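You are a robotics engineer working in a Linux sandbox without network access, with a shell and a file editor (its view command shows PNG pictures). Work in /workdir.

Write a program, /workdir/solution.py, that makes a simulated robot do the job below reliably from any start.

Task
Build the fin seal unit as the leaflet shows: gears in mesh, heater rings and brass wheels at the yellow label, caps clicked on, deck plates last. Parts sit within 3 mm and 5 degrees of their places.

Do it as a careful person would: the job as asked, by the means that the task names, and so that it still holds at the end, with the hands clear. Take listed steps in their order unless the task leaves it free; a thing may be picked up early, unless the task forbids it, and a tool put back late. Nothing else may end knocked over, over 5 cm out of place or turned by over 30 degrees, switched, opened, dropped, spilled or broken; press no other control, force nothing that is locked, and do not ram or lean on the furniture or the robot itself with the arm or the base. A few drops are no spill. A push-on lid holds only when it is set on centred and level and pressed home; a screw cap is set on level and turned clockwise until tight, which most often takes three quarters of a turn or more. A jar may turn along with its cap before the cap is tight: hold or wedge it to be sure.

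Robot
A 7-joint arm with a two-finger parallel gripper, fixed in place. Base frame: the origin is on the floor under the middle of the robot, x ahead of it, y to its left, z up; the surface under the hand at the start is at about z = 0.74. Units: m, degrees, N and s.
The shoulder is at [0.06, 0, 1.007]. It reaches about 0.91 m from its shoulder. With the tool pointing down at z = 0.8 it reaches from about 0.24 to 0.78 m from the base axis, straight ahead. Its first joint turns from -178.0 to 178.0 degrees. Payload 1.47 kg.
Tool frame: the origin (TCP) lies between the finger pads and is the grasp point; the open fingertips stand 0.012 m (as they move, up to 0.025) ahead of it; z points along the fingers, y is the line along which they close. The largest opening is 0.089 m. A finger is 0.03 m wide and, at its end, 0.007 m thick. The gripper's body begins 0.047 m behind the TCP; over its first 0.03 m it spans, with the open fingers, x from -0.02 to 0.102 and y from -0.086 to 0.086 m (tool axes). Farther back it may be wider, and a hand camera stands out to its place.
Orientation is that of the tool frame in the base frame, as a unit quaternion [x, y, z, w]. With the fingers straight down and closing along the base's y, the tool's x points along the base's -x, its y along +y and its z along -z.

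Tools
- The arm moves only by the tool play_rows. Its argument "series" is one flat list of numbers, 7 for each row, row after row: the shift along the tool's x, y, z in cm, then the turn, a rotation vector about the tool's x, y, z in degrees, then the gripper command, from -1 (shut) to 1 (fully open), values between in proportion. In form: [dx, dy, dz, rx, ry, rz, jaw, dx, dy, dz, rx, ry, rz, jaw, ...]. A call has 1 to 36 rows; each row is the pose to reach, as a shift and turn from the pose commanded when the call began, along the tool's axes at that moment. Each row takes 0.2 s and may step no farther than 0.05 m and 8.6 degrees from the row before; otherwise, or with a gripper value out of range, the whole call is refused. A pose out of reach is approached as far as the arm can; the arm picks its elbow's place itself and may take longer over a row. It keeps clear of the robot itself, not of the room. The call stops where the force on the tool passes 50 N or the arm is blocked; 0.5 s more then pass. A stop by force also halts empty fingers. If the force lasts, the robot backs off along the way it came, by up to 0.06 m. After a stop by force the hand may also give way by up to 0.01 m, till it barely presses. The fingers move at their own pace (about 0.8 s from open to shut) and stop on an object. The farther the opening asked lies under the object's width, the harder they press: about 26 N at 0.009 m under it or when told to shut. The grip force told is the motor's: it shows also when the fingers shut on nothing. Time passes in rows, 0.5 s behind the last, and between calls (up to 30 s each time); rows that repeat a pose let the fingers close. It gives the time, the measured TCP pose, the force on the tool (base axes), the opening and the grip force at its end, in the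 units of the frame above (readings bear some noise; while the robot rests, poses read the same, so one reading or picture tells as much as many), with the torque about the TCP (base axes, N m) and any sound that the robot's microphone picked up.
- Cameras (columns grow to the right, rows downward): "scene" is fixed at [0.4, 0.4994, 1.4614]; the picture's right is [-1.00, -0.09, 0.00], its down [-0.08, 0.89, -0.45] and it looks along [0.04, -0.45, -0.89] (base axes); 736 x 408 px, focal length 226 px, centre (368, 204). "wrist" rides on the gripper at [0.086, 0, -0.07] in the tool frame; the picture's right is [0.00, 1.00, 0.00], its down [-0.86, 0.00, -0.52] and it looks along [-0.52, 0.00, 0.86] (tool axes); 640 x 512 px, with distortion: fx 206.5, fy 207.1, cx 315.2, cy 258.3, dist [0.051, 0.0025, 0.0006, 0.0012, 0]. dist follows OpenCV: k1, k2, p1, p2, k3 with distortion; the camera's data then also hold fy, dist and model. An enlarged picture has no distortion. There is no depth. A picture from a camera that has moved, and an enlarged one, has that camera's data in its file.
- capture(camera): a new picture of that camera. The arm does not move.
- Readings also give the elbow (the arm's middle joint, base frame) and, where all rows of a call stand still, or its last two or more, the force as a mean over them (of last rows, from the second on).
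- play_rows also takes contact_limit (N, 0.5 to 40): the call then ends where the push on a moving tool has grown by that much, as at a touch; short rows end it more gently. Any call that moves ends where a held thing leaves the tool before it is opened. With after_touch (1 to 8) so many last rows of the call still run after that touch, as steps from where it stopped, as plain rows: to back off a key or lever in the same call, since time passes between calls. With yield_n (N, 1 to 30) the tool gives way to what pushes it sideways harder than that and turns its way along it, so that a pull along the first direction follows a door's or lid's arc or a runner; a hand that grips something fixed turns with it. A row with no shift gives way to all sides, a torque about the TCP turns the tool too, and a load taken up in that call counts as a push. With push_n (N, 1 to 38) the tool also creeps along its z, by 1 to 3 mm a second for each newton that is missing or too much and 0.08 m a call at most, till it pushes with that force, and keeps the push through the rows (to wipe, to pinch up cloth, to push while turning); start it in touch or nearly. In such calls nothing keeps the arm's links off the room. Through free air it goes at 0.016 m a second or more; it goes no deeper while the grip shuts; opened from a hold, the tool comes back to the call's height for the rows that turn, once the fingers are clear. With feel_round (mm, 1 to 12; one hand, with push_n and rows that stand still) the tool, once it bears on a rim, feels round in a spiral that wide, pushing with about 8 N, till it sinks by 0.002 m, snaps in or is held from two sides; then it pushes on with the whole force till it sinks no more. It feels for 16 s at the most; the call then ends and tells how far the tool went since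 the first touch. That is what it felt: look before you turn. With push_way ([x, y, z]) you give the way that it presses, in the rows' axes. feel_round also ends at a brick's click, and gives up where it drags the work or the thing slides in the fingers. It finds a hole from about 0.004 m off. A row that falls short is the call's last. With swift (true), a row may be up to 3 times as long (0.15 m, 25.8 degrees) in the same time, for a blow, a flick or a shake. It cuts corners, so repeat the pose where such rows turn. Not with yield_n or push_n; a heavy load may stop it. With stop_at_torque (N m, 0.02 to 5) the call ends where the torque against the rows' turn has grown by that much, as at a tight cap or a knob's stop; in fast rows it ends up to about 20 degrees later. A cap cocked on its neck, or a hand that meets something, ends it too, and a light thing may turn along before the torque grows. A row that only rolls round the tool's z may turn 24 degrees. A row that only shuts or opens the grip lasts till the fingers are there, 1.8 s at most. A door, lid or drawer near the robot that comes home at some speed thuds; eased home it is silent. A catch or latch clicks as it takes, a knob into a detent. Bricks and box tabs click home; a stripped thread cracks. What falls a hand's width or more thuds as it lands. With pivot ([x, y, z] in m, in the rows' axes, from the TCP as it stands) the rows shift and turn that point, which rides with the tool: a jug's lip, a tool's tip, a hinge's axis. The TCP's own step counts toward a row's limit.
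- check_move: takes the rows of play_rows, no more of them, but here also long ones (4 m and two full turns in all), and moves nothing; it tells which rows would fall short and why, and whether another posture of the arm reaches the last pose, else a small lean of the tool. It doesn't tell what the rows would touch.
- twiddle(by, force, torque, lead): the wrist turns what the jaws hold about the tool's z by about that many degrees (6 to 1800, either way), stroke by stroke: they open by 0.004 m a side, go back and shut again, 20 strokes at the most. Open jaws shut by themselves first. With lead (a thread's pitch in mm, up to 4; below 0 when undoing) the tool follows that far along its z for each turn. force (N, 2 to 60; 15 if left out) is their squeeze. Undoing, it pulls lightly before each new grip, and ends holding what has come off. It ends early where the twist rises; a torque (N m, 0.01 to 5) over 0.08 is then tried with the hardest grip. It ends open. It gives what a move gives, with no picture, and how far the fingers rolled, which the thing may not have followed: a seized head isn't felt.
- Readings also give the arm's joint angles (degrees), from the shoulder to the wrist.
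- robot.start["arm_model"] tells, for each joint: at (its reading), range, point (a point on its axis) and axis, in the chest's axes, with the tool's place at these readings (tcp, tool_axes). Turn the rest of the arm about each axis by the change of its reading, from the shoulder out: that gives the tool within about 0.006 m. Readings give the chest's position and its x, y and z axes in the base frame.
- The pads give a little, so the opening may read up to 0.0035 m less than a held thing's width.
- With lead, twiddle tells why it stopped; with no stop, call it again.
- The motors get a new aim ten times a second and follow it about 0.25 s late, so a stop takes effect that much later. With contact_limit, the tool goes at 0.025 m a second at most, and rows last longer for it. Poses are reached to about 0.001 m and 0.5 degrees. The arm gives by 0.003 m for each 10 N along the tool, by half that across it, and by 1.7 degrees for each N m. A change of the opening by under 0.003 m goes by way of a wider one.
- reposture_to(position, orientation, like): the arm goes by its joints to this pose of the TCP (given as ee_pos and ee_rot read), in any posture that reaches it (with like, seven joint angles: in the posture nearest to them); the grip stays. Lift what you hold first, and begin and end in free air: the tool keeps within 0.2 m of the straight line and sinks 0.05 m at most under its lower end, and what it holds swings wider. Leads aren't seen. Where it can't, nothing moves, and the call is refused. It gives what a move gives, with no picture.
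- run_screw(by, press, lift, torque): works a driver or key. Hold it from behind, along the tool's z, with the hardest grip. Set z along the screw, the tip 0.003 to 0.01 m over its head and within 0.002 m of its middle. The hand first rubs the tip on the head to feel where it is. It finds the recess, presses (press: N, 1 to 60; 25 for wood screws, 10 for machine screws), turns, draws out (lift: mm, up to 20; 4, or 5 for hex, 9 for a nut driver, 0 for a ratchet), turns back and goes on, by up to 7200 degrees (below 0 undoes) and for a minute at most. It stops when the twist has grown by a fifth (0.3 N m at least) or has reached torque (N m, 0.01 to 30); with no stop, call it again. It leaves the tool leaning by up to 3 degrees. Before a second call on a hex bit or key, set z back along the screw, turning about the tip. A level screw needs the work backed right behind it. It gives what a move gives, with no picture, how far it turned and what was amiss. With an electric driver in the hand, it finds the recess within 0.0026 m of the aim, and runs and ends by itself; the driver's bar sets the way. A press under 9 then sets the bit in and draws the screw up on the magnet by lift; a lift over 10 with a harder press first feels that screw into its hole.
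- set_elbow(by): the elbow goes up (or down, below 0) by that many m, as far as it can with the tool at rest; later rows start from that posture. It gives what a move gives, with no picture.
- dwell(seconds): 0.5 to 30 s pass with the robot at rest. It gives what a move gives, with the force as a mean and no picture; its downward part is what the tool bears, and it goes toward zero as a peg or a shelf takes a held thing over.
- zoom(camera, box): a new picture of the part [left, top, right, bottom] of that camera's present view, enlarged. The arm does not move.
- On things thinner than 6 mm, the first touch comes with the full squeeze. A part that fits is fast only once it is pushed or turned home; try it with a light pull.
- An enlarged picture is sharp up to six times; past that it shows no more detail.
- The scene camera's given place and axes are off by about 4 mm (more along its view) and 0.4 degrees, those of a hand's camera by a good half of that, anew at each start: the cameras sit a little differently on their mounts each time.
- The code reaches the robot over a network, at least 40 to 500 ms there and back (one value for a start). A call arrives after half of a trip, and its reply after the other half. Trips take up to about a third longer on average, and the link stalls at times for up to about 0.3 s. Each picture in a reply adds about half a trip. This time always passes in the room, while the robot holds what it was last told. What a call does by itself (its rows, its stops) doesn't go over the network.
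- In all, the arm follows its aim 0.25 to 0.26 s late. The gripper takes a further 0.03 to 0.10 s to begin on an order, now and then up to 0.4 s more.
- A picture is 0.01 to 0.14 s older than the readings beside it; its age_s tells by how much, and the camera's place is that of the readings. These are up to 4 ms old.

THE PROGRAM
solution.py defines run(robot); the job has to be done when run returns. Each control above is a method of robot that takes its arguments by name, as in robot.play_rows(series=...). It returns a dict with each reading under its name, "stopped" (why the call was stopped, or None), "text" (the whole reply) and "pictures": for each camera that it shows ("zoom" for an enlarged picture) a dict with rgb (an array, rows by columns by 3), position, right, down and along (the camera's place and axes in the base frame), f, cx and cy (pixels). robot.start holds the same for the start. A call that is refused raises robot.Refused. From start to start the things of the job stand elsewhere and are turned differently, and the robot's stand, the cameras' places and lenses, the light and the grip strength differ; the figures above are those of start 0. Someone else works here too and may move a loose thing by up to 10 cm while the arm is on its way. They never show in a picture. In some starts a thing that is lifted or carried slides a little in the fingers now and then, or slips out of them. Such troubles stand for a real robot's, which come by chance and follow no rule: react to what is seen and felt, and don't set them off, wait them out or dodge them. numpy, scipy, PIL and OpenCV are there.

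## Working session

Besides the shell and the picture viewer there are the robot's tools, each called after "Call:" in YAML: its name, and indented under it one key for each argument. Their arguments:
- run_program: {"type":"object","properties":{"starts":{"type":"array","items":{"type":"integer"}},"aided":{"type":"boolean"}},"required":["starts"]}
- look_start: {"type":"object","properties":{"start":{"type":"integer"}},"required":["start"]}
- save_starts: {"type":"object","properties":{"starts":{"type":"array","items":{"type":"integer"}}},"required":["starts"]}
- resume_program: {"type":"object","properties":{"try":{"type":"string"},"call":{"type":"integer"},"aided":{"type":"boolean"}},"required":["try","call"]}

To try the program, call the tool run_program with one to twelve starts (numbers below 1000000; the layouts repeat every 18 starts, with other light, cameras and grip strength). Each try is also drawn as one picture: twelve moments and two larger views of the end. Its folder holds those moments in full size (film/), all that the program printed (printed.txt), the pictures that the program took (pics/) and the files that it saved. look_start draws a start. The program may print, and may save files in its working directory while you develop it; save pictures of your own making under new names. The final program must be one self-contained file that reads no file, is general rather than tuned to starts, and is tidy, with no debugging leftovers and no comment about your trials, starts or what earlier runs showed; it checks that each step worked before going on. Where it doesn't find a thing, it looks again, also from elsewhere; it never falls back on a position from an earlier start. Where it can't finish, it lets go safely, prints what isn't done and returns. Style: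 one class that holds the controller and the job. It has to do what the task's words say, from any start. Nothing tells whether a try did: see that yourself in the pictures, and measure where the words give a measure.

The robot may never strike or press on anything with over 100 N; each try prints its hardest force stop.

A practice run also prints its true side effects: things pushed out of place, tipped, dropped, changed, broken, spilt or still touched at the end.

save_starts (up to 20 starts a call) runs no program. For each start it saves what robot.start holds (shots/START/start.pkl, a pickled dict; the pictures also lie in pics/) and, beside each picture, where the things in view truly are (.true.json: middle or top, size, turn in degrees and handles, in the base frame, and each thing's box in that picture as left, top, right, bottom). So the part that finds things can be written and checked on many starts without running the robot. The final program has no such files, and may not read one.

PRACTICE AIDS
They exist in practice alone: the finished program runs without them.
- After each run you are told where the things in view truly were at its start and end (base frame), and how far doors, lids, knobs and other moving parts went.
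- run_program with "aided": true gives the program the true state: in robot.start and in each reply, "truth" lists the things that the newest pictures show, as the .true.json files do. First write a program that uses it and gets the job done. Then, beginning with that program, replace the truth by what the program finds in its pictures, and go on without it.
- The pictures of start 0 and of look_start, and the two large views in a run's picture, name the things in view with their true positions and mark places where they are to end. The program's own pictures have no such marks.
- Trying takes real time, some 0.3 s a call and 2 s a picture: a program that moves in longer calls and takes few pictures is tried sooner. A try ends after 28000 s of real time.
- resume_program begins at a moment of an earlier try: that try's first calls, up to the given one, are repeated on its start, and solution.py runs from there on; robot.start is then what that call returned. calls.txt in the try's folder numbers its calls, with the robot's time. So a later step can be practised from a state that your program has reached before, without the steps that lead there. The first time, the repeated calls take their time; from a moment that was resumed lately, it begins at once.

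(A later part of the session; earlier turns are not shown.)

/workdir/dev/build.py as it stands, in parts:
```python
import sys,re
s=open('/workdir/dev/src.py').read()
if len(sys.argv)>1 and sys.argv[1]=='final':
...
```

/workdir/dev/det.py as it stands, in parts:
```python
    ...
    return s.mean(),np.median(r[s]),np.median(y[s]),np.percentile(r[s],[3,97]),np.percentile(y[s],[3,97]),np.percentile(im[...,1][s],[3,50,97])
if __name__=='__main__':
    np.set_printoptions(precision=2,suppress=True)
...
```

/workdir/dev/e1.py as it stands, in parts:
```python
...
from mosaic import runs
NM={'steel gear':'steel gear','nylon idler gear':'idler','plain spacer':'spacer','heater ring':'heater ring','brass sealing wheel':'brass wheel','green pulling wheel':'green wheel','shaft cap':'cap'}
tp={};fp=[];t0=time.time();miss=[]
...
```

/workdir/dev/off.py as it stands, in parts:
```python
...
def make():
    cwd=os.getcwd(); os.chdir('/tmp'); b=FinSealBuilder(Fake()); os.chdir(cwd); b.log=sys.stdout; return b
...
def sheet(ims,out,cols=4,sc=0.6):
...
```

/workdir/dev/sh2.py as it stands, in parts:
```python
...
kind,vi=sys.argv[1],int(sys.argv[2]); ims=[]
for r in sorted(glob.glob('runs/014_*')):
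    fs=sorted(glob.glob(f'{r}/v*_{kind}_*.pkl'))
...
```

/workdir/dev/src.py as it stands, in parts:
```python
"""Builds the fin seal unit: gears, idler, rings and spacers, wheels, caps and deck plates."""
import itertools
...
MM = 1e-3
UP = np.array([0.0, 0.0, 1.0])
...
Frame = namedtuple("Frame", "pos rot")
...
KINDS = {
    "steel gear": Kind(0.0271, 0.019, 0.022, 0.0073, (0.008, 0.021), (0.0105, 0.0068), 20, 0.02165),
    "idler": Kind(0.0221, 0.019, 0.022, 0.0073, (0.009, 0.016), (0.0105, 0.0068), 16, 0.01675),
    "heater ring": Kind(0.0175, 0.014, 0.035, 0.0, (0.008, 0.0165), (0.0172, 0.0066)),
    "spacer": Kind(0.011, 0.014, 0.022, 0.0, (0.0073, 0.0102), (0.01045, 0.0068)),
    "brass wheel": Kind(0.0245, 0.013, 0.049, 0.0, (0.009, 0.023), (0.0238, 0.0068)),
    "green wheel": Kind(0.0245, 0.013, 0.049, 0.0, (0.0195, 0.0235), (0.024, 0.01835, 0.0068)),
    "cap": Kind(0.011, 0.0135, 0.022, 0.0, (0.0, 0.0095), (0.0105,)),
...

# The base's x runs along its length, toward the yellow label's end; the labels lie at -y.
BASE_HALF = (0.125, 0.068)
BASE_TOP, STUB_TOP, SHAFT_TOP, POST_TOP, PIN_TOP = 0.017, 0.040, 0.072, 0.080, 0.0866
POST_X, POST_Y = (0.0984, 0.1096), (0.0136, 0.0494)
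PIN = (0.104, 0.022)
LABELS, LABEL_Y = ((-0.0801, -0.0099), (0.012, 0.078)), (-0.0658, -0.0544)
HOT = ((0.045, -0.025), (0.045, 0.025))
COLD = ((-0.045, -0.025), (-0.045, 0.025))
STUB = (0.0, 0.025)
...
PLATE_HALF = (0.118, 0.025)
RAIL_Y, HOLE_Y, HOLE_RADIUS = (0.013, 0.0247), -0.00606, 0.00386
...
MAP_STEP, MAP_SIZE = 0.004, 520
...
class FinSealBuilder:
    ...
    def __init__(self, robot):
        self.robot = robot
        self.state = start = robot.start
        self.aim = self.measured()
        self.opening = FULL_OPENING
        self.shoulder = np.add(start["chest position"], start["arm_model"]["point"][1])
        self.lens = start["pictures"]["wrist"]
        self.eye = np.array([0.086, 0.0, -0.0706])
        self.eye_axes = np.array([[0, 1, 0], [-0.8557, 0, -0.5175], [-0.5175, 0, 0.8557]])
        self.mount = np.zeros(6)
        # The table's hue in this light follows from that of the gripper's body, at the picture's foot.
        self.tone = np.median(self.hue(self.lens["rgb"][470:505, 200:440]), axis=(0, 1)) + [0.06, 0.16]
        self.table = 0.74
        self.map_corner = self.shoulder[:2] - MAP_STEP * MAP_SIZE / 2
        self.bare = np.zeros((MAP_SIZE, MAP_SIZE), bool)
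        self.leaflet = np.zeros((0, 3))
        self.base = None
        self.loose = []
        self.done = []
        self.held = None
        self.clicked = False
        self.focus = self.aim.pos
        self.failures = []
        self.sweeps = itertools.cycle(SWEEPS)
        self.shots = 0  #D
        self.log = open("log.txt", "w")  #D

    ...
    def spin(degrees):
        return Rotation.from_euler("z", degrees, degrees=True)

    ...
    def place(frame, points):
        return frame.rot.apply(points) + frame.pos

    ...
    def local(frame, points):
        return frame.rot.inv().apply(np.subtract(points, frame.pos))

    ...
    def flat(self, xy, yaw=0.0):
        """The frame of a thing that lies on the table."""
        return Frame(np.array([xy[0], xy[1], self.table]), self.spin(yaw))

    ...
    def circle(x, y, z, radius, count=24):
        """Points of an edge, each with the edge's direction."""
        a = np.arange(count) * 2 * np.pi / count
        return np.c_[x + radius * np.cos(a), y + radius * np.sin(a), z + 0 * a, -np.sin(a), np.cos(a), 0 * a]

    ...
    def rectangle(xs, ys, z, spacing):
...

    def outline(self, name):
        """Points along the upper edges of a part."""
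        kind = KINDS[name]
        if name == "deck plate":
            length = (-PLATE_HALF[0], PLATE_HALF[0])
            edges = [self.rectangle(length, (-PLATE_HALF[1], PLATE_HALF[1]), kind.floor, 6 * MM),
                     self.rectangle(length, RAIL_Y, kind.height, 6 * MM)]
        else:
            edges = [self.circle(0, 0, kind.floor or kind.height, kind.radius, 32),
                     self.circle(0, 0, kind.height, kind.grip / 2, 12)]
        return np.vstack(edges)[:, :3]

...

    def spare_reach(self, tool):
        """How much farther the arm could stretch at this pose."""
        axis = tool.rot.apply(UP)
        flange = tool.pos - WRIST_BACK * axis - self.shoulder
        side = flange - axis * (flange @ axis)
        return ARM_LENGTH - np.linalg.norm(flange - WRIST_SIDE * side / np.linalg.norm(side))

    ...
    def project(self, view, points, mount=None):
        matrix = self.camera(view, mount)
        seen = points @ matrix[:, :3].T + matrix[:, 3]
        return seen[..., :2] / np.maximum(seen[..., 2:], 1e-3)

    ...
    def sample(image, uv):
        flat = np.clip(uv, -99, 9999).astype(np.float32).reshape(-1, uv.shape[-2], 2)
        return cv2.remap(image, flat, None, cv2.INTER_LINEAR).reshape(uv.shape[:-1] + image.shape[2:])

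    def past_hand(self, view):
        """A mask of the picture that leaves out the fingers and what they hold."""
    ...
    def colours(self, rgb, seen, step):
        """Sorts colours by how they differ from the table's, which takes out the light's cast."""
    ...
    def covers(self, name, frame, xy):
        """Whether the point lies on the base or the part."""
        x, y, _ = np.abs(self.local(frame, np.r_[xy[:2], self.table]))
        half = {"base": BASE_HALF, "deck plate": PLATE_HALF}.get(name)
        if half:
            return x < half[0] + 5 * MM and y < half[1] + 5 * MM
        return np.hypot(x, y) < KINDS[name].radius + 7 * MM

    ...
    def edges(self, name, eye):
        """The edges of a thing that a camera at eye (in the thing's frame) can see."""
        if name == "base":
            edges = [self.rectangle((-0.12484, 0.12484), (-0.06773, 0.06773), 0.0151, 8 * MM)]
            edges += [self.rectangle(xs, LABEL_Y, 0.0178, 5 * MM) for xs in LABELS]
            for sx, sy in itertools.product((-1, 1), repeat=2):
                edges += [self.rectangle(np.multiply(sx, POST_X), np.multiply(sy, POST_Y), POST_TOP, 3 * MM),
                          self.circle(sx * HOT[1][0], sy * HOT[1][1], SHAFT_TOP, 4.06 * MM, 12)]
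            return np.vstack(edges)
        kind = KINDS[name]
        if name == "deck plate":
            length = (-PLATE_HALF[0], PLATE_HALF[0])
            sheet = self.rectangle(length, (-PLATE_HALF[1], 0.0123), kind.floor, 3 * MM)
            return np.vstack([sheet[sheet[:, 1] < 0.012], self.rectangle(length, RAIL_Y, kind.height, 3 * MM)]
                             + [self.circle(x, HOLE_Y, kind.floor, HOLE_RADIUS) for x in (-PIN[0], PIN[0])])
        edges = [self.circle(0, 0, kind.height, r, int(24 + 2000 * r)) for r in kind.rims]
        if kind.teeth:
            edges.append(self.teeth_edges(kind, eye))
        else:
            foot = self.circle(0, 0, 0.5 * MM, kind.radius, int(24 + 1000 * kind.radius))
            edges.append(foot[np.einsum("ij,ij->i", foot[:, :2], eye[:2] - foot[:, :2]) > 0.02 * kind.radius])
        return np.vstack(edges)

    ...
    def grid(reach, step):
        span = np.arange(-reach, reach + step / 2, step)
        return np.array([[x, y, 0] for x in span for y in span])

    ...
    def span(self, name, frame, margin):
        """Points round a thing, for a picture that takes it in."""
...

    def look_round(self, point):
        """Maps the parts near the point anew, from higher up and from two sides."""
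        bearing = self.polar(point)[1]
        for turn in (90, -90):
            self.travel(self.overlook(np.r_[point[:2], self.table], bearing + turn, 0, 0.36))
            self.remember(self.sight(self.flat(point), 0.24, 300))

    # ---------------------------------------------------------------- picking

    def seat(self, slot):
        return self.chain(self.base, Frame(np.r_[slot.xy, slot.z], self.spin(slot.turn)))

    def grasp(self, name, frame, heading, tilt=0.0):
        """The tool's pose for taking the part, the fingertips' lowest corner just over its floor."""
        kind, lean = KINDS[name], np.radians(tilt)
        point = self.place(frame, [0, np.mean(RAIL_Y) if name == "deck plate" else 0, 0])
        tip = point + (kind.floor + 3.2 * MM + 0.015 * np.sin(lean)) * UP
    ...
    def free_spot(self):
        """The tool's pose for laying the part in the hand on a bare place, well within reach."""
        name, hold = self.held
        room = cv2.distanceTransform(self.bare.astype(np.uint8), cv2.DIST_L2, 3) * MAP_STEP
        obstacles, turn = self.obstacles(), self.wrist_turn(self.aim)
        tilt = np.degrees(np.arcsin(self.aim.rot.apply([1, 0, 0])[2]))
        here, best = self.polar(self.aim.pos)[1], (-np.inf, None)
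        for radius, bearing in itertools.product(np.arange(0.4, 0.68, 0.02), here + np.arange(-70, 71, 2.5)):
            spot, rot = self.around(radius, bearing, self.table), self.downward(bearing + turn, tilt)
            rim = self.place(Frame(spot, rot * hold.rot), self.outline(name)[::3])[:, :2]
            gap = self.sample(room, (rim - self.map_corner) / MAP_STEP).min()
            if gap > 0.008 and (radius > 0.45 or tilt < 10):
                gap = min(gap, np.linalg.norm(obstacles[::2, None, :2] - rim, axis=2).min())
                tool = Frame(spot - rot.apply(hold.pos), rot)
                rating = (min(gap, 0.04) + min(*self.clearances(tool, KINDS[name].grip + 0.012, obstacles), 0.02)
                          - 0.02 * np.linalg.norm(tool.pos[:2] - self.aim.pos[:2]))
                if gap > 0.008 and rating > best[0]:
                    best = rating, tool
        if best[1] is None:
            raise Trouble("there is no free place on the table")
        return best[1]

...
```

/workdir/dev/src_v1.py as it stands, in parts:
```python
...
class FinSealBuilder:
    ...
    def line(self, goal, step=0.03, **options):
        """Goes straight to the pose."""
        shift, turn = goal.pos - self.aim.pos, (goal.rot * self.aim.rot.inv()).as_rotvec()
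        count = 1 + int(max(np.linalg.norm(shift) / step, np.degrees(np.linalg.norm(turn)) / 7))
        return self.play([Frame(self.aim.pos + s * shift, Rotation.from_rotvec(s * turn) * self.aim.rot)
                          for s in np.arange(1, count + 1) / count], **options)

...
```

View /workdir/pics/a.png

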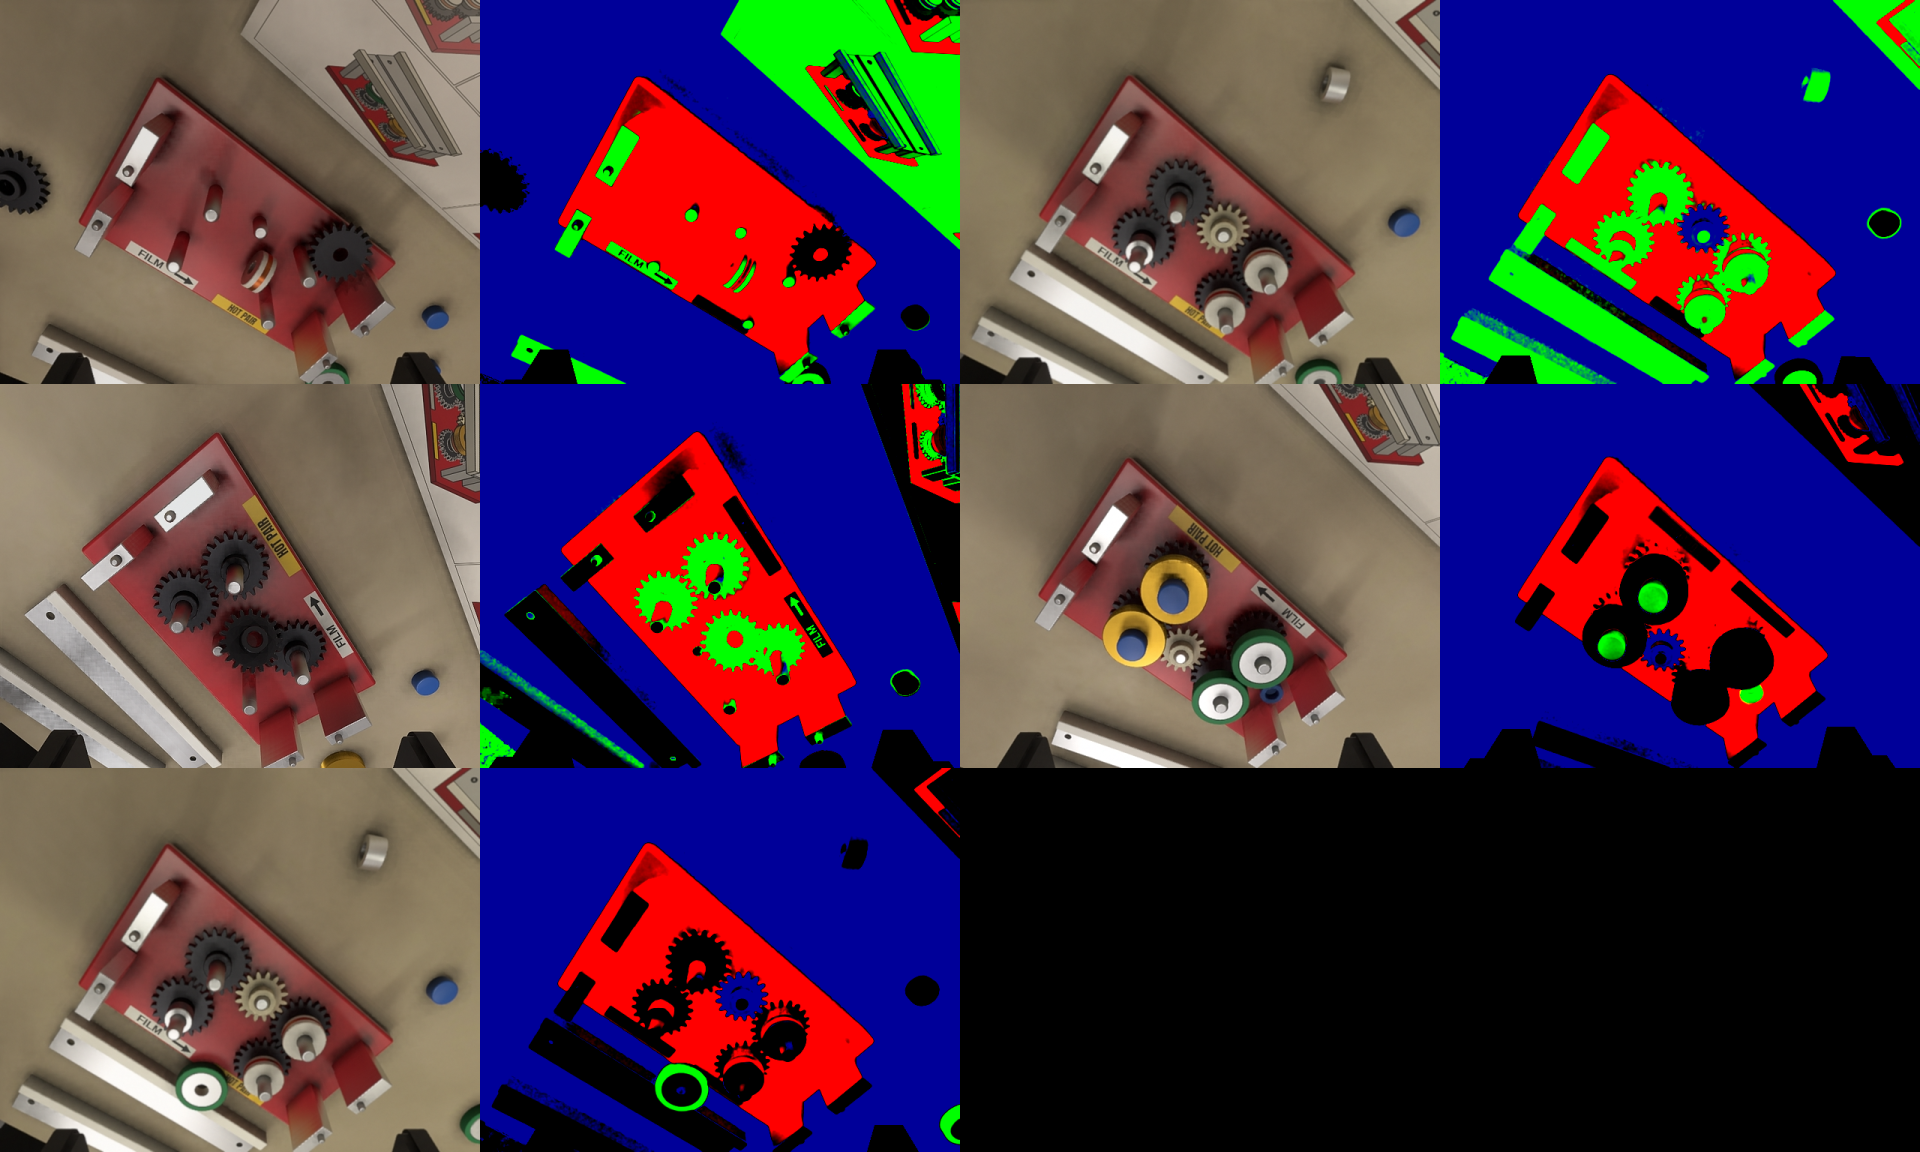

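```bash
cd /workdir; python3 - <<'E'
s=open('dev/src.py').read()
def rep(a,b,n=1):
    global s
    assert s.count(a)==n,(a,s.count(a))
    s=s.replace(a,b)
a=s.index("    def outline(self, name):"); b=s.index("    def spare_reach")
s=s[:a]+'''    def solids(self, name, spacing):
        """A thing as upright prisms: each one's outline and its lower and upper height."""
        def disc(x, y, radius):
            return self.circle(x, y, 0, radius, max(8, int(2 * np.pi * radius / spacing)))

        def block(xs, ys):
            return self.rectangle(xs, ys, 0, spacing)

        if name == "base":
            solids = [(block(*[(-h, h) for h in BASE_HALF]), 0, BASE_TOP), (disc(*STUB, 6 * MM), BASE_TOP, STUB_TOP)]
            solids += [(block(xs, LABEL_Y), BASE_TOP, BASE_TOP) for xs in LABELS]
            for x, y in HOT + COLD:
                solids += [(disc(x, y, 6 * MM), BASE_TOP, SHAFT_TOP),
                           (block(np.copysign(POST_X, x), np.copysign(POST_Y, y)), BASE_TOP, POST_TOP),
                           (disc(*np.copysign(PIN, (x, y)), 3 * MM), POST_TOP, PIN_TOP)]
            return solids
        kind = KINDS[name]
        if name == "deck plate":
            length, width = [(-h, h) for h in PLATE_HALF]
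            return [(block(length, width), 0, kind.floor), (block(length, RAIL_Y), kind.floor, kind.height)]
        hub = [(disc(0, 0, kind.grip / 2), kind.floor, kind.height)] if kind.floor else []
        return [(disc(0, 0, kind.radius), 0, kind.floor or kind.height)] + hub

    def surface(self, name, spacing=4 * MM):
        """Points all over a thing, each with the surface's normal."""
        if (name, spacing) not in self.surfaces:
            points = []
            for outline, low, high in self.solids(name, spacing):
                wall = np.c_[outline[:, :3], np.cross(outline[:, 3:], UP)]
                points += [wall + np.r_[z * UP, 0, 0, 0] for z in np.linspace(low, high, 2 + int((high - low) / spacing))]
                face = self.grid(np.ptp(wall[:, :2], axis=0).max() / 2, spacing) + wall[:, :3].mean(0)
                face = face[(face @ wall[:, 3:].T < (wall[:, :3] * wall[:, 3:]).sum(1)).all(1)]
                sides = ((high, UP),) if low or name == "base" else ((high, UP), (low, -UP))
                points += [np.c_[face + z * UP, np.tile(normal, (len(face), 1))] for z, normal in sides]
            self.surfaces[name, spacing] = np.vstack(points)
        return self.surfaces[name, spacing]

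    def shell(self, name, frame, spacing=4 * MM):
        return self.place(frame, self.surface(name, spacing)[:, :3])

    def things(self, without=None):
        """The name and frame of the base, of each fitted part and of each loose one."""
        return ([("base", self.base)]
                + [(slot.name, self.seat(slot)) for slot in self.done
                   if not isinstance(without, Slot) or slot.xy != without.xy]
                + [(part["name"], part["frame"]) for part in self.loose if part is not without])

    def obstacles(self, without=None):
        """Points on the leaflet, the unit and the loose parts."""
        return np.vstack([self.leaflet] + [self.shell(*thing) for thing in self.things(without)])

'''+s[b:]
rep("""        self.base = None
        self.loose = []
""","""        self.surfaces = {}
        self.base = None
        self.loose = []
""")
rep("""        if name == "base":
            points = np.array([[x * BASE_HALF[0], y * BASE_HALF[1], z] for x in (-1, 1) for y in (-1, 1)
                               for z in (0, POST_TOP)])
        else:
            points = self.outline(name)
            points = np.vstack([points, points * [1, 1, 0]])
        outward = points * [1, 1, 0] / np.linalg.norm(points[:, :2], axis=1, keepdims=True)
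        return self.place(frame, points + margin * outward)
""","""        points = self.surface(name)
        return self.place(frame, points[:, :3] + margin * points[:, 3:] * [1, 1, 0])
""")
rep("""self.place(Frame(spot, rot * hold.rot), self.outline(name)[::3])[:, :2]""","""self.shell(name, Frame(spot, rot * hold.rot), 0.012)[:, :2]""")
rep("""    # ---------------------------------------------------------------- picking
""",'''    # ---------------------------------------------------------------- finding a part that lies anyhow

    def silhouette(self, view, points, margin=1.5 * MM):
        """A mask of the picture over a convex thing."""
        mask = np.zeros(view["rgb"].shape[:2], np.float32)
        hull = cv2.convexHull(np.clip(self.project(view, points), -9999, 9999).astype(np.int32))
        cv2.fillConvexPoly(mask, hull, 1)
        return cv2.polylines(mask, [hull], True, 1, int(1 + 2 * margin * view["f"] / 0.3))

    def evidence(self, view, name, things):
        """For each pixel, how much it speaks for a part of that kind that is none of the known things."""
        bare = self.map_corner + MAP_STEP * cv2.convexHull(cv2.findNonZero(self.bare.astype(np.uint8)))[:, 0]
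        plane = self.camera(view) @ [[1, 0, 0], [0, 1, 0], [0, 0, self.table], [0, 0, 1]]
        table = cv2.fillConvexPoly(np.zeros(self.bare.shape, np.float32),
                                   np.round((bare - self.map_corner) / MAP_STEP).astype(np.int32), 1)
        cells = [[MAP_STEP, 0, self.map_corner[0]], [0, MAP_STEP, self.map_corner[1]], [0, 0, 1]]
        explained = 1 - cv2.warpPerspective(table, plane @ cells, view["rgb"].shape[1::-1])
        maps = self.colours(view["rgb"], self.past_hand(view) > 0.5, 0.3 / view["f"])
        like, ground = maps[name], np.maximum(maps["table"], maps["base"])
        if len(self.leaflet):
            explained = np.maximum(explained, self.silhouette(view, self.leaflet, 6 * MM))
        for thing, frame in things:
            for outline, low, high in self.solids(thing, 4 * MM):
                points = self.place(frame, np.vstack([outline[:, :3] + z * UP for z in (low, high)]))
                mask = self.silhouette(view, points)
                if thing == "base" and not low:
                    if name == "idler":
                        like = np.maximum(like, maps["table"] * self.silhouette(view, points, 0))
                elif thing in ("steel gear", "cap") and thing != name:
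                    explained = np.maximum(explained, mask * cv2.dilate(maps[thing], np.ones((5, 5))))
                elif thing in ("base", "deck plate", name) or name in SHINY + ("steel gear",):
                    explained = np.maximum(explained, mask * (1 if name in SHINY + (thing,) else 1 - maps[name] * (
                        (maps[name] * mask).sum() < 0.3 * mask.sum())))
        against = (0.15 if name in SHINY else 0.3 + 0.5 * ground) * (maps["seen"] - like)
        return (like * (1 - explained) - against).astype(np.float32)

    def pattern(self, name):
        """A part's coloured points and its edges, about its middle; an edge has the normals of its two sides."""
        kind = KINDS[name]
        points = self.surface(name, min(kind.radius / 4, 0.009)).copy()
        if kind.band:
            radius = np.hypot(points[:, 0], points[:, 1])
            points = points[(points[:, 5] == 0) | (radius >= kind.band[0])]
        if kind.teeth:
            points[:, :2] *= 1 - 0.1 * (np.hypot(points[:, :1], points[:, 1:2]) > kind.root)
        edges = []
        for outline, low, high in self.solids(name, min(kind.radius / 4, 0.009))[bool(kind.teeth):]:
            out = np.cross(outline[:, 3:], UP)
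            for z, normal in ((high, UP),) if low else ((high, UP), (low, -UP)):
                edges.append(np.c_[outline[:, :3] + z * UP, outline[:, 3:], out, 0 * out + normal, np.ones(len(out))])
            if kind.band:
                sides = [self.spin(turn).apply(out) for turn in (-180 / len(out), 180 / len(out))]
                edges += [np.c_[outline[:, :3] + z * UP, 0 * out + UP, *sides, np.zeros(len(out))]
                          for z in np.linspace(low, high, 5)[1:4]]
        for z, normal, radii in ((kind.height, UP, kind.rims[1:]), (0, -UP, kind.rims[1:] or kind.band and (BORE,))):
            edges += [np.c_[self.circle(0, 0, z, radius, 16), np.tile(np.r_[normal, normal, 1], (16, 1))]
                      for radius in radii]
        middle = (kind.floor or kind.height) / 2 * UP
        edges = np.vstack(edges)
        points[:, :3] -= middle
        edges[:, :3] -= middle
        return points.astype(np.float32), edges.astype(np.float32), middle

    def agreement(self, views, pattern, places, turns):
        """For each of many poses, how well the pictures show the part's colour and its edges there."""
        (points, edges, _), colour, outline = pattern, 0.0, 0.0
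        for view in views:
            camera = self.camera(view)
            matrix = (camera[:, :3] @ turns).transpose(0, 2, 1).astype(np.float32)
            origin = (places @ camera[:, :3].T + camera[:, 3])[:, None].astype(np.float32)
            eye = np.einsum("nij,ni->nj", turns, view["position"] - places).astype(np.float32)
            eye /= np.linalg.norm(eye, axis=1, keepdims=True)
            seen = points[:, :3] @ matrix + origin
            facing = np.maximum(eye @ points[:, 3:].T, 0)
            colour += (self.sample(view["evidence"], seen[..., :2] / seen[..., 2:]) * facing).sum(1) / facing.sum(1)
            if "soft" in view:
                seen, way = edges[:, :3] @ matrix + origin, edges[:, 3:6] @ matrix
                uv = seen[..., :2] / seen[..., 2:]
                x, y = np.moveaxis(way[..., :2] - uv * way[..., 2:], 2, 0)
                one, other = eye @ edges[:, 6:9].T, eye @ edges[:, 9:12].T
                shown = (np.maximum(one, other) > 0) & (np.minimum(one, other) < edges[:, 12])
                xx, xy, yy = np.moveaxis(self.sample(view["soft"], uv), 2, 0)
                along = np.maximum((xx * x * x + 2 * xy * x * y + yy * y * y) / (x * x + y * y + 1e-9), 0)
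                across, along = np.sqrt(np.maximum(xx + yy - along, 0)), np.sqrt(along)
                outline += ((across - along) / (across + along + 0.02) * shown).sum(1) / shown.sum(1)
        return colour / len(views), outline / len(views)

    def find_pose(self, views, name, places):
        """The part's best pose near any of the places: tries many at random, then betters the best step by step."""
        pattern, random = self.pattern(name), np.random.default_rng(0)
        points, _, middle = pattern
        levers = np.sqrt((points[:, :3] ** 2).sum(1, keepdims=True) - points[:, :3] ** 2).max(0)
        angles = random.uniform([-180, -25, -180], [180, 25, 180], (len(places), 3))
        turns = Rotation.from_euler("ZYX", angles, degrees=True).as_matrix()

        def rated(places, turns):
            sunk = self.table - places[:, 2] - (turns[:, 2] @ points[:, :3].T).min(1)
            return sum(self.agreement(views, pattern, places, turns)) - 50 * np.maximum(sunk - MM, 0)

        for step, size in enumerate(np.geomspace(5 * MM, 0.3 * MM, 18)):
            for view in views:
                blur = np.clip(0.5 * size, 0.3 * MM, 1.2 * MM) * view["f"] / 0.3
                view["soft"] = cv2.GaussianBlur(view["slopes"], (0, 0), blur)
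            if step in (0, 4, 10):
                best = np.argsort(-rated(places, turns))[:{0: 32, 4: 12, 10: 4}[step]]
                places, turns = places[best], turns[best]
            if step == 10:
                flips = [np.diag(signs) for signs in ((1, 1, 1), (1, -1, -1), (-1, 1, -1), (-1, -1, 1))]
                places, turns = np.tile(places, (4, 1)), np.vstack([turns @ flip for flip in flips])
            noise = random.normal(0, size, (len(places), 70, 6)) * random.random((len(places), 70, 1))
            noise[:, 0] = 0
            spins = Rotation.from_rotvec((noise[..., 3:] / levers).reshape(-1, 3)).as_matrix()
            places, turns = (places[:, None] + noise[..., :3]).reshape(-1, 3), np.repeat(turns, 70, 0) @ spins
            scores = rated(places, turns).reshape(-1, 70)
            best = scores.argmax(1) + 70 * np.arange(len(scores))
            places, turns = places[best], turns[best]
        best = scores.max(1).argmax()
        colour, outline = self.agreement(views, pattern, places[[best]], turns[[best]])
        frame = Frame(places[best] - turns[best] @ middle, Rotation.from_matrix(turns[best]))
        return frame, float(colour[0]), float(outline[0])

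    def strays(self, views, name, centre, half):
        """The parts of that kind within half of the centre, however they lie."""
        radius = min(KINDS[name].radius, 0.025)
        cells = np.vstack([self.grid(half, 0.005) + np.r_[centre[:2], self.table + z] for z in np.arange(0.005, 0.1, 0.005)])
        things = [thing for thing in self.things() if thing[0] != name or self.covers("base", self.base, thing[1].pos)]
        for view in views:
            view["evidence"] = self.evidence(view, name, things)
        found = []
        for _ in range(4):
            votes = np.mean([np.sqrt(self.sample(cv2.GaussianBlur(np.maximum(view["evidence"], 0), (0, 0),
                                                                  0.5 * radius * view["f"] / 0.3),
                                                 self.project(view, cells.reshape(19, -1, 3))).ravel())
                             for view in views], axis=0)
            if votes.max() < 0.3:
                break
            peak = cells[votes.argmax()]
            odds = (votes / votes.max()) ** 6 * (np.linalg.norm(cells - peak, axis=1) < 0.03 + KINDS[name].radius)
            frame, colour, outline = self.find_pose(views, name, np.random.default_rng(0).choice(cells, 5000, p=odds / odds.sum()))
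            found.append({"name": name, "frame": frame, "score": colour + outline, "c": colour, "o": outline, "v": votes.max()})
            for view in views:
                for points in (self.shell(name, frame), peak + self.circle(0, 0, 0, radius / 2)[:, :3]):
                    view["evidence"] = np.minimum(view["evidence"], 1 - self.silhouette(view, points))
        return found

    # ---------------------------------------------------------------- picking
''')
rep("""# The base's x runs""","""SHINY = ("heater ring", "spacer", "deck plate")
BORE = 0.0068

# The base's x runs""")
open('dev/src.py','w').write(s)
E
cat > dev/e11.py <<'E'
from off import *
import multiprocessing as mp
os.environ['OMP_NUM_THREADS']='1'; cv2.setNumThreads(1)
TN={'steel gear':'steel gear','nylon idler gear':'idler','heater ring':'heater ring','plain spacer':'spacer','brass sealing wheel':'brass wheel','green pulling wheel':'green wheel','shaft cap':'cap','deck plate':'deck plate'}
def cases():
    out=[]
    for r in sorted(glob.glob('runs/014_*')):
        for t in sorted(glob.glob(r+'/t*_*_*.pkl')):
            n=int(os.path.basename(t)[1:4]); out.append((r,n,t))
    return out
def load(c):
    r,n,t=c; b=make(); fs=[glob.glob(f'{r}/v{k:03d}_*')[0] for k in range(n-4,n+1)]
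    d=pickle.load(open(fs[0],'rb')); b.tone=d['tone']
    lay=pickle.load(open(f'pics/lay{int(r[-4:])%18:02d}.pkl','rb')); b.bare=lay['bare']; b.leaflet=lay['leaflet']
    vs=[view(b,f) for f in fs]; b.loose=[dict(name=a,frame=Frame(*f),score=s) for a,f,s in d['loose'] if s>0.8]
    name=[k for k in KINDS if k.replace(' ','')==t[:-4].split('_')[-1]][0]
    if '_unit_' in t: c0=b.base.pos
    else:
        v=vs[4]; c0=v['position']+v['axes'][2]*(b.table+.03-v['position'][2])/v['axes'][2][2]
    return b,vs,name,c0,pickle.load(open(t,'rb'))
def one(c):
    b,vs,name,c0,truth=load(c); t0=time.time(); res=b.strays(vs[:4],name,c0,0.16); dt=time.time()-t0
    tr=[x for x in truth if TN.get(x['name'])==name]; out=[]; ims=[]
    for p in res:
        mid=b.place(p['frame'],[0,0,KINDS[name].height/2]); tilt=np.degrees(np.arccos(p['frame'].rot.apply(UP)[2]))
        near=min(tr,key=lambda x:np.linalg.norm(mid-x['centre']),default=None); e=np.linalg.norm(mid-near['centre'])*1000 if near else 999
        out.append(f"[c{p['c']:.2f} o{p['o']:.2f} v{p['v']:.2f} z{(mid[2]-b.table)*1000:.0f} t{tilt:.0f}"+(f"/{near['tilt']} e{e:.1f}]" if e<25 else "]"))
    pickle.dump([(p['name'],tuple(p['frame']),p['c'],p['o']) for p in res],open(f'/tmp/st_{c[0][-4:]}_{c[1]}.pkl','wb'))
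    return f"{c[0][-4:]}:{c[1]} {'U' if '_unit_' in c[2] else 'T'} {name[:6]} {dt:.0f}s "+' '.join(out)
if __name__=='__main__':
    cs=[c for c in cases() if any(k in c[2] or k==f'{c[0][-4:]}:{c[1]}' for k in sys.argv[1].split(','))]
    with mp.Pool(os.cpu_count()) as p:
        for l in p.imap(one,cs): print(l,flush=True)
E
nproc; OMP_NUM_THREADS=1 timeout 560 python3 dev/e11.py _unit_ 2>&1 | tail -30
```

```text
2
1000:95 U green  7s [c0.65 o0.65 v0.47 z8 t4/180 e1.6]
1000:123 U cap 5s [c0.59 o0.66 v0.84 z70 t2]
1001:25 U steel  6s [c0.70 o0.32 v0.80 z30 t154/180 e4.5] [c0.42 o0.17 v0.56 z12 t157/0 e5.4]
1001:53 U heater 7s [c0.24 o0.49 v0.50 z36 t90/90 e0.8]
1002:135 U green  8s [c0.91 o0.66 v0.62 z19 t157/22 e1.8] [c0.81 o0.68 v0.50 z9 t3/180 e2.6]
1003:42 U steel  5s [c0.72 o0.21 v0.79 z33 t131/153 e4.0]
1003:72 U cap 9s [c0.54 o0.62 v0.82 z27 t2] [c0.51 o0.50 v0.37 z8 t2]
1004:133 U cap 6s [c-0.05 o0.17 v0.36 z75 t91]
1004:159 U deck p 9s [c0.68 o0.55 v0.87 z14 t175/23 e5.9]
1005:107 U green  1s 
1005:134 U cap 5s [c0.43 o0.65 v0.70 z9 t178]
1006:37 U steel  4s [c0.64 o0.45 v0.78 z27 t2/0 e1.0]
1006:62 U brass  7s [c0.88 o0.63 v0.86 z8 t177/0 e2.3]
1008:50 U steel  4s [c0.44 o0.53 v0.73 z40 t35/35 e1.2]
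1008:74 U brass  9s [c0.81 o0.58 v0.85 z46 t28/155 e1.5] [c0.05 o0.10 v0.30 z76 t91]
1009:80 U spacer 14s [c0.64 o0.39 v0.82 z11 t99/90 e2.4] [c0.17 o0.36 v0.42 z14 t91] [c0.12 o0.36 v0.37 z11 t90]
1009:107 U green  4s [c0.73 o0.66 v0.51 z27 t5/176 e1.4]
1010:36 U steel  4s [c0.67 o0.34 v0.78 z32 t143/145 e0.6]
1010:57 U deck p 13s [c0.60 o0.49 v0.80 z51 t88] [c0.16 o0.44 v0.42 z80 t76/51 e9.7]
1011:129 U cap 4s [c0.31 o0.37 v0.68 z25 t175]
1011:155 U deck p 7s [c0.77 o0.40 v0.87 z23 t140/21 e11.3]
```

```bash
cd /workdir; python3 - <<'E'
s=open('dev/src.py').read()
a=s.index("    def pattern(self, name):"); b=s.index("    def find_pose")
s=s[:a]+'''    def pattern(self, name):
        """A part's coloured points and its edges, about its middle.

        An edge is a point, its direction, the normals of its two sides and whether it is sharp.
        """
        kind = KINDS[name]
        spacing, top = min(kind.radius / 4, 0.009), kind.floor or kind.height
        points, edges = self.surface(name, spacing).copy(), []

        def add(line, one, other, sharp=1):
            edges.append(np.hstack([line, 0 * line[:, :3] + one, 0 * line[:, :3] + other, 0 * line[:, :1] + sharp]))

        for outline, low, high in self.solids(name, spacing)[bool(kind.teeth):]:
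            out = np.cross(outline[:, 3:], UP)
            for z, normal in ((high, UP), (low, -UP))[:2 - bool(low)]:
                add(outline + [0, 0, z, 0, 0, 0], out, normal)
            for z in np.linspace(low, high, 5)[1:4] if kind.band else ():
                add(np.c_[outline[:, :3] + z * UP, 0 * out + UP],
                    *(self.spin(turn / len(out)).apply(out) for turn in (-180, 180)), sharp=0)
        for z, normal in ((top, UP), (0, -UP)):
            for turn, side in itertools.product(range(kind.teeth), (-1, 1)):
                flank = np.array([[kind.radius - 2.1 * MM, side * 1.5 * MM, z], [1, -0.2 * side, 0]])
                add(self.spin(360 * turn / kind.teeth).apply(flank).reshape(1, 6), normal, normal)
            for x in () if kind.band else (-PIN[0], PIN[0]):
                add(self.circle(x, HOLE_Y, z, HOLE_RADIUS, 10), normal, normal)
        if kind.band:
            for radius in kind.rims[1:]:
                add(self.circle(0, 0, kind.height, radius, 16), UP, UP)
            for radius in kind.rims[1:] or (BORE,):
                add(self.circle(0, 0, 0, radius, 16), -UP, -UP)
            radius = np.hypot(points[:, 0], points[:, 1])
            points[:, :2] *= np.minimum((kind.root or 1) / (radius[:, None] + 1e-9), 1)
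            covered = (points[:, 2] == kind.floor) & (points[:, 5] > 0) & (radius < kind.grip / 2)
            points = points[(points[:, 5] == 0) | (radius >= kind.band[0]) & (radius <= kind.band[1] + MM) & ~covered]
        edges = np.vstack(edges)
        points[:, 2] -= top / 2
        edges[:, 2] -= top / 2
        return points.astype(np.float32), edges.astype(np.float32), top / 2

    def agreement(self, views, pattern, places, turns):
        """For each of many poses, how well the pictures show the part's colour and its edges there."""
        (points, edges, half), colour, outline = pattern, 0.0, 0.0
        for view in views:
            camera = self.camera(view)
            matrix = (camera[:, :3] @ turns).transpose(0, 2, 1).astype(np.float32)
            origin = (places @ camera[:, :3].T + camera[:, 3])[:, None].astype(np.float32)
            eye = np.einsum("nij,ni->nj", turns, view["position"] - places).astype(np.float32)
            eye /= np.linalg.norm(eye, axis=1, keepdims=True)
            highest = np.where(eye[:, 2:] > -0.3, 1, half + 0.1 * MM)
            seen = points[:, :3] @ matrix + origin
            facing = np.maximum(eye @ points[:, 3:].T, 0) * (points[:, 2] < highest)
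            colour += (self.sample(view["evidence"], seen[..., :2] / seen[..., 2:]) * facing).mean(1) / 0.28
            seen, way = edges[:, :3] @ matrix + origin, edges[:, 3:6] @ matrix
            uv = seen[..., :2] / seen[..., 2:]
            x, y = np.moveaxis(way[..., :2] - uv * way[..., 2:], 2, 0)
            one, other = eye @ edges[:, 6:9].T, eye @ edges[:, 9:12].T
            shown = (np.maximum(one, other) > 0) & (np.minimum(one, other) < edges[:, 12]) & (edges[:, 2] < highest)
            xx, xy, yy = np.moveaxis(self.sample(view["soft"], uv), 2, 0)
            along = np.maximum((xx * x * x + 2 * xy * x * y + yy * y * y) / (x * x + y * y + 1e-9), 0)
            across, along = np.sqrt(np.maximum(xx + yy - along, 0)), np.sqrt(along)
            outline += ((across - along) / (across + along + 0.02) * shown).sum(1) / shown.sum(1)
        return colour / len(views), outline / len(views)

'''+s[b:]
s=s.replace("points, _, middle = pattern","points, _, half = pattern").replace("turns[best] @ middle","turns[best] @ (half * UP)")
open('dev/src.py','w').write(s)
E
cat > dev/e12.py <<'E'
from e11 import *
ims=[]
for k in sys.argv[1].split(','):
    c=[c for c in cases() if k==f'{c[0][-4:]}:{c[1]}'][0]; b,vs,name,c0,tr=load(c); res=pickle.load(open(f'/tmp/st_{c[0][-4:]}_{c[1]}.pkl','rb'))
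    pts,ed,half=b.pattern(name); f0=Frame(*res[0][1]) if res else b.flat(c0)
    for v in vs[:4]:
        im=cv2.resize(v['raw'],None,fx=3,fy=3,interpolation=cv2.INTER_CUBIC)
        for j,(_,f,_,_) in enumerate(res):
            f=Frame(*f); eye=b.local(f,v['position']); eye/=np.linalg.norm(eye); o,t=ed[:,6:9]@eye,ed[:,9:12]@eye
            sh=(np.maximum(o,t)>0)&(np.minimum(o,t)<ed[:,12])&(ed[:,2]<(1 if eye[2]>-.3 else half+1e-4))
            for u in b.project(v,b.place(f,ed[sh,:3]+half*UP)): cv2.circle(im,(int(u[0]*3+1.5),int(u[1]*3+1.5)),2+(name=='deck plate'),[(0,255,0),(255,0,255),(0,255,255),(255,255,0)][j],-1)
        u=b.project(v,b.span(name,f0,.012))*3; m=(u.min(0)+u.max(0))/2; h=np.ptp(u,axis=0).max()/2
        ims.append((cv2.getRectSubPix(im,(int(2.5*h),int(2*h)),tuple(m)),k))
sheet(ims,'pics/a.png',4,float(sys.argv[2]) if len(sys.argv)>2 else 0.6)
E
OMP_NUM_THREADS=1 timeout 560 python3 dev/e11.py _unit_ 2>&1 | tail -30;  python3 dev/e12.py 1004:159,1010:57,1011:155,1003:42 0.7
```

```text
1000:95 U green  3s [c0.42 o0.66 v0.47 z8 t6/180 e1.7]
1000:123 U cap 3s [c0.55 o0.66 v0.84 z70 t3]
1001:25 U steel  5s [c0.63 o0.47 v0.80 z28 t177/180 e1.2] [c0.38 o0.10 v0.56 z14 t132/0 e14.7]
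1001:53 U heater 3s [c0.21 o0.49 v0.50 z36 t90/90 e0.8]
1002:135 U green  6s [c0.83 o0.65 v0.62 z19 t155/22 e1.6] [c0.54 o0.67 v0.50 z9 t6/180 e2.4]
1003:42 U steel  3s [c0.61 o0.44 v0.79 z31 t151/153 e0.6]
1003:72 U cap 5s [c0.50 o0.62 v0.82 z27 t1] [c0.48 o0.52 v0.37 z8 t2]
1004:133 U cap 3s [c0.45 o0.54 v0.36 z12 t95]
1004:159 U deck p 6s [c0.78 o0.52 v0.87 z20 t22/23 e1.4]
1005:107 U green  1s 
1005:134 U cap 3s [c0.40 o0.65 v0.70 z9 t178]
1006:37 U steel  3s [c0.69 o0.36 v0.78 z28 t2/0 e1.0]
1006:62 U brass  3s [c0.85 o0.63 v0.86 z9 t3/0 e2.4]
1008:50 U steel  3s [c0.52 o0.39 v0.73 z41 t36/35 e1.0]
1008:74 U brass  6s [c0.78 o0.58 v0.85 z46 t152/155 e1.5] [c0.03 o0.04 v0.30 z59 t88]
1009:80 U spacer 8s [c0.60 o0.39 v0.82 z11 t81/90 e2.4] [c0.15 o0.36 v0.42 z15 t92] [c0.10 o0.36 v0.37 z11 t90]
1009:107 U green  3s [c0.48 o0.67 v0.51 z27 t5/176 e1.4]
1010:36 U steel  3s [c0.66 o0.47 v0.78 z32 t143/145 e0.7]
1010:57 U deck p 11s [c0.61 o0.44 v0.80 z51 t89] [c0.12 o0.53 v0.42 z79 t147/51 e6.6]
1011:129 U cap 3s [c0.28 o0.38 v0.68 z25 t177]
1011:155 U deck p 6s [c0.90 o0.32 v0.87 z23 t38/21 e6.1]
```

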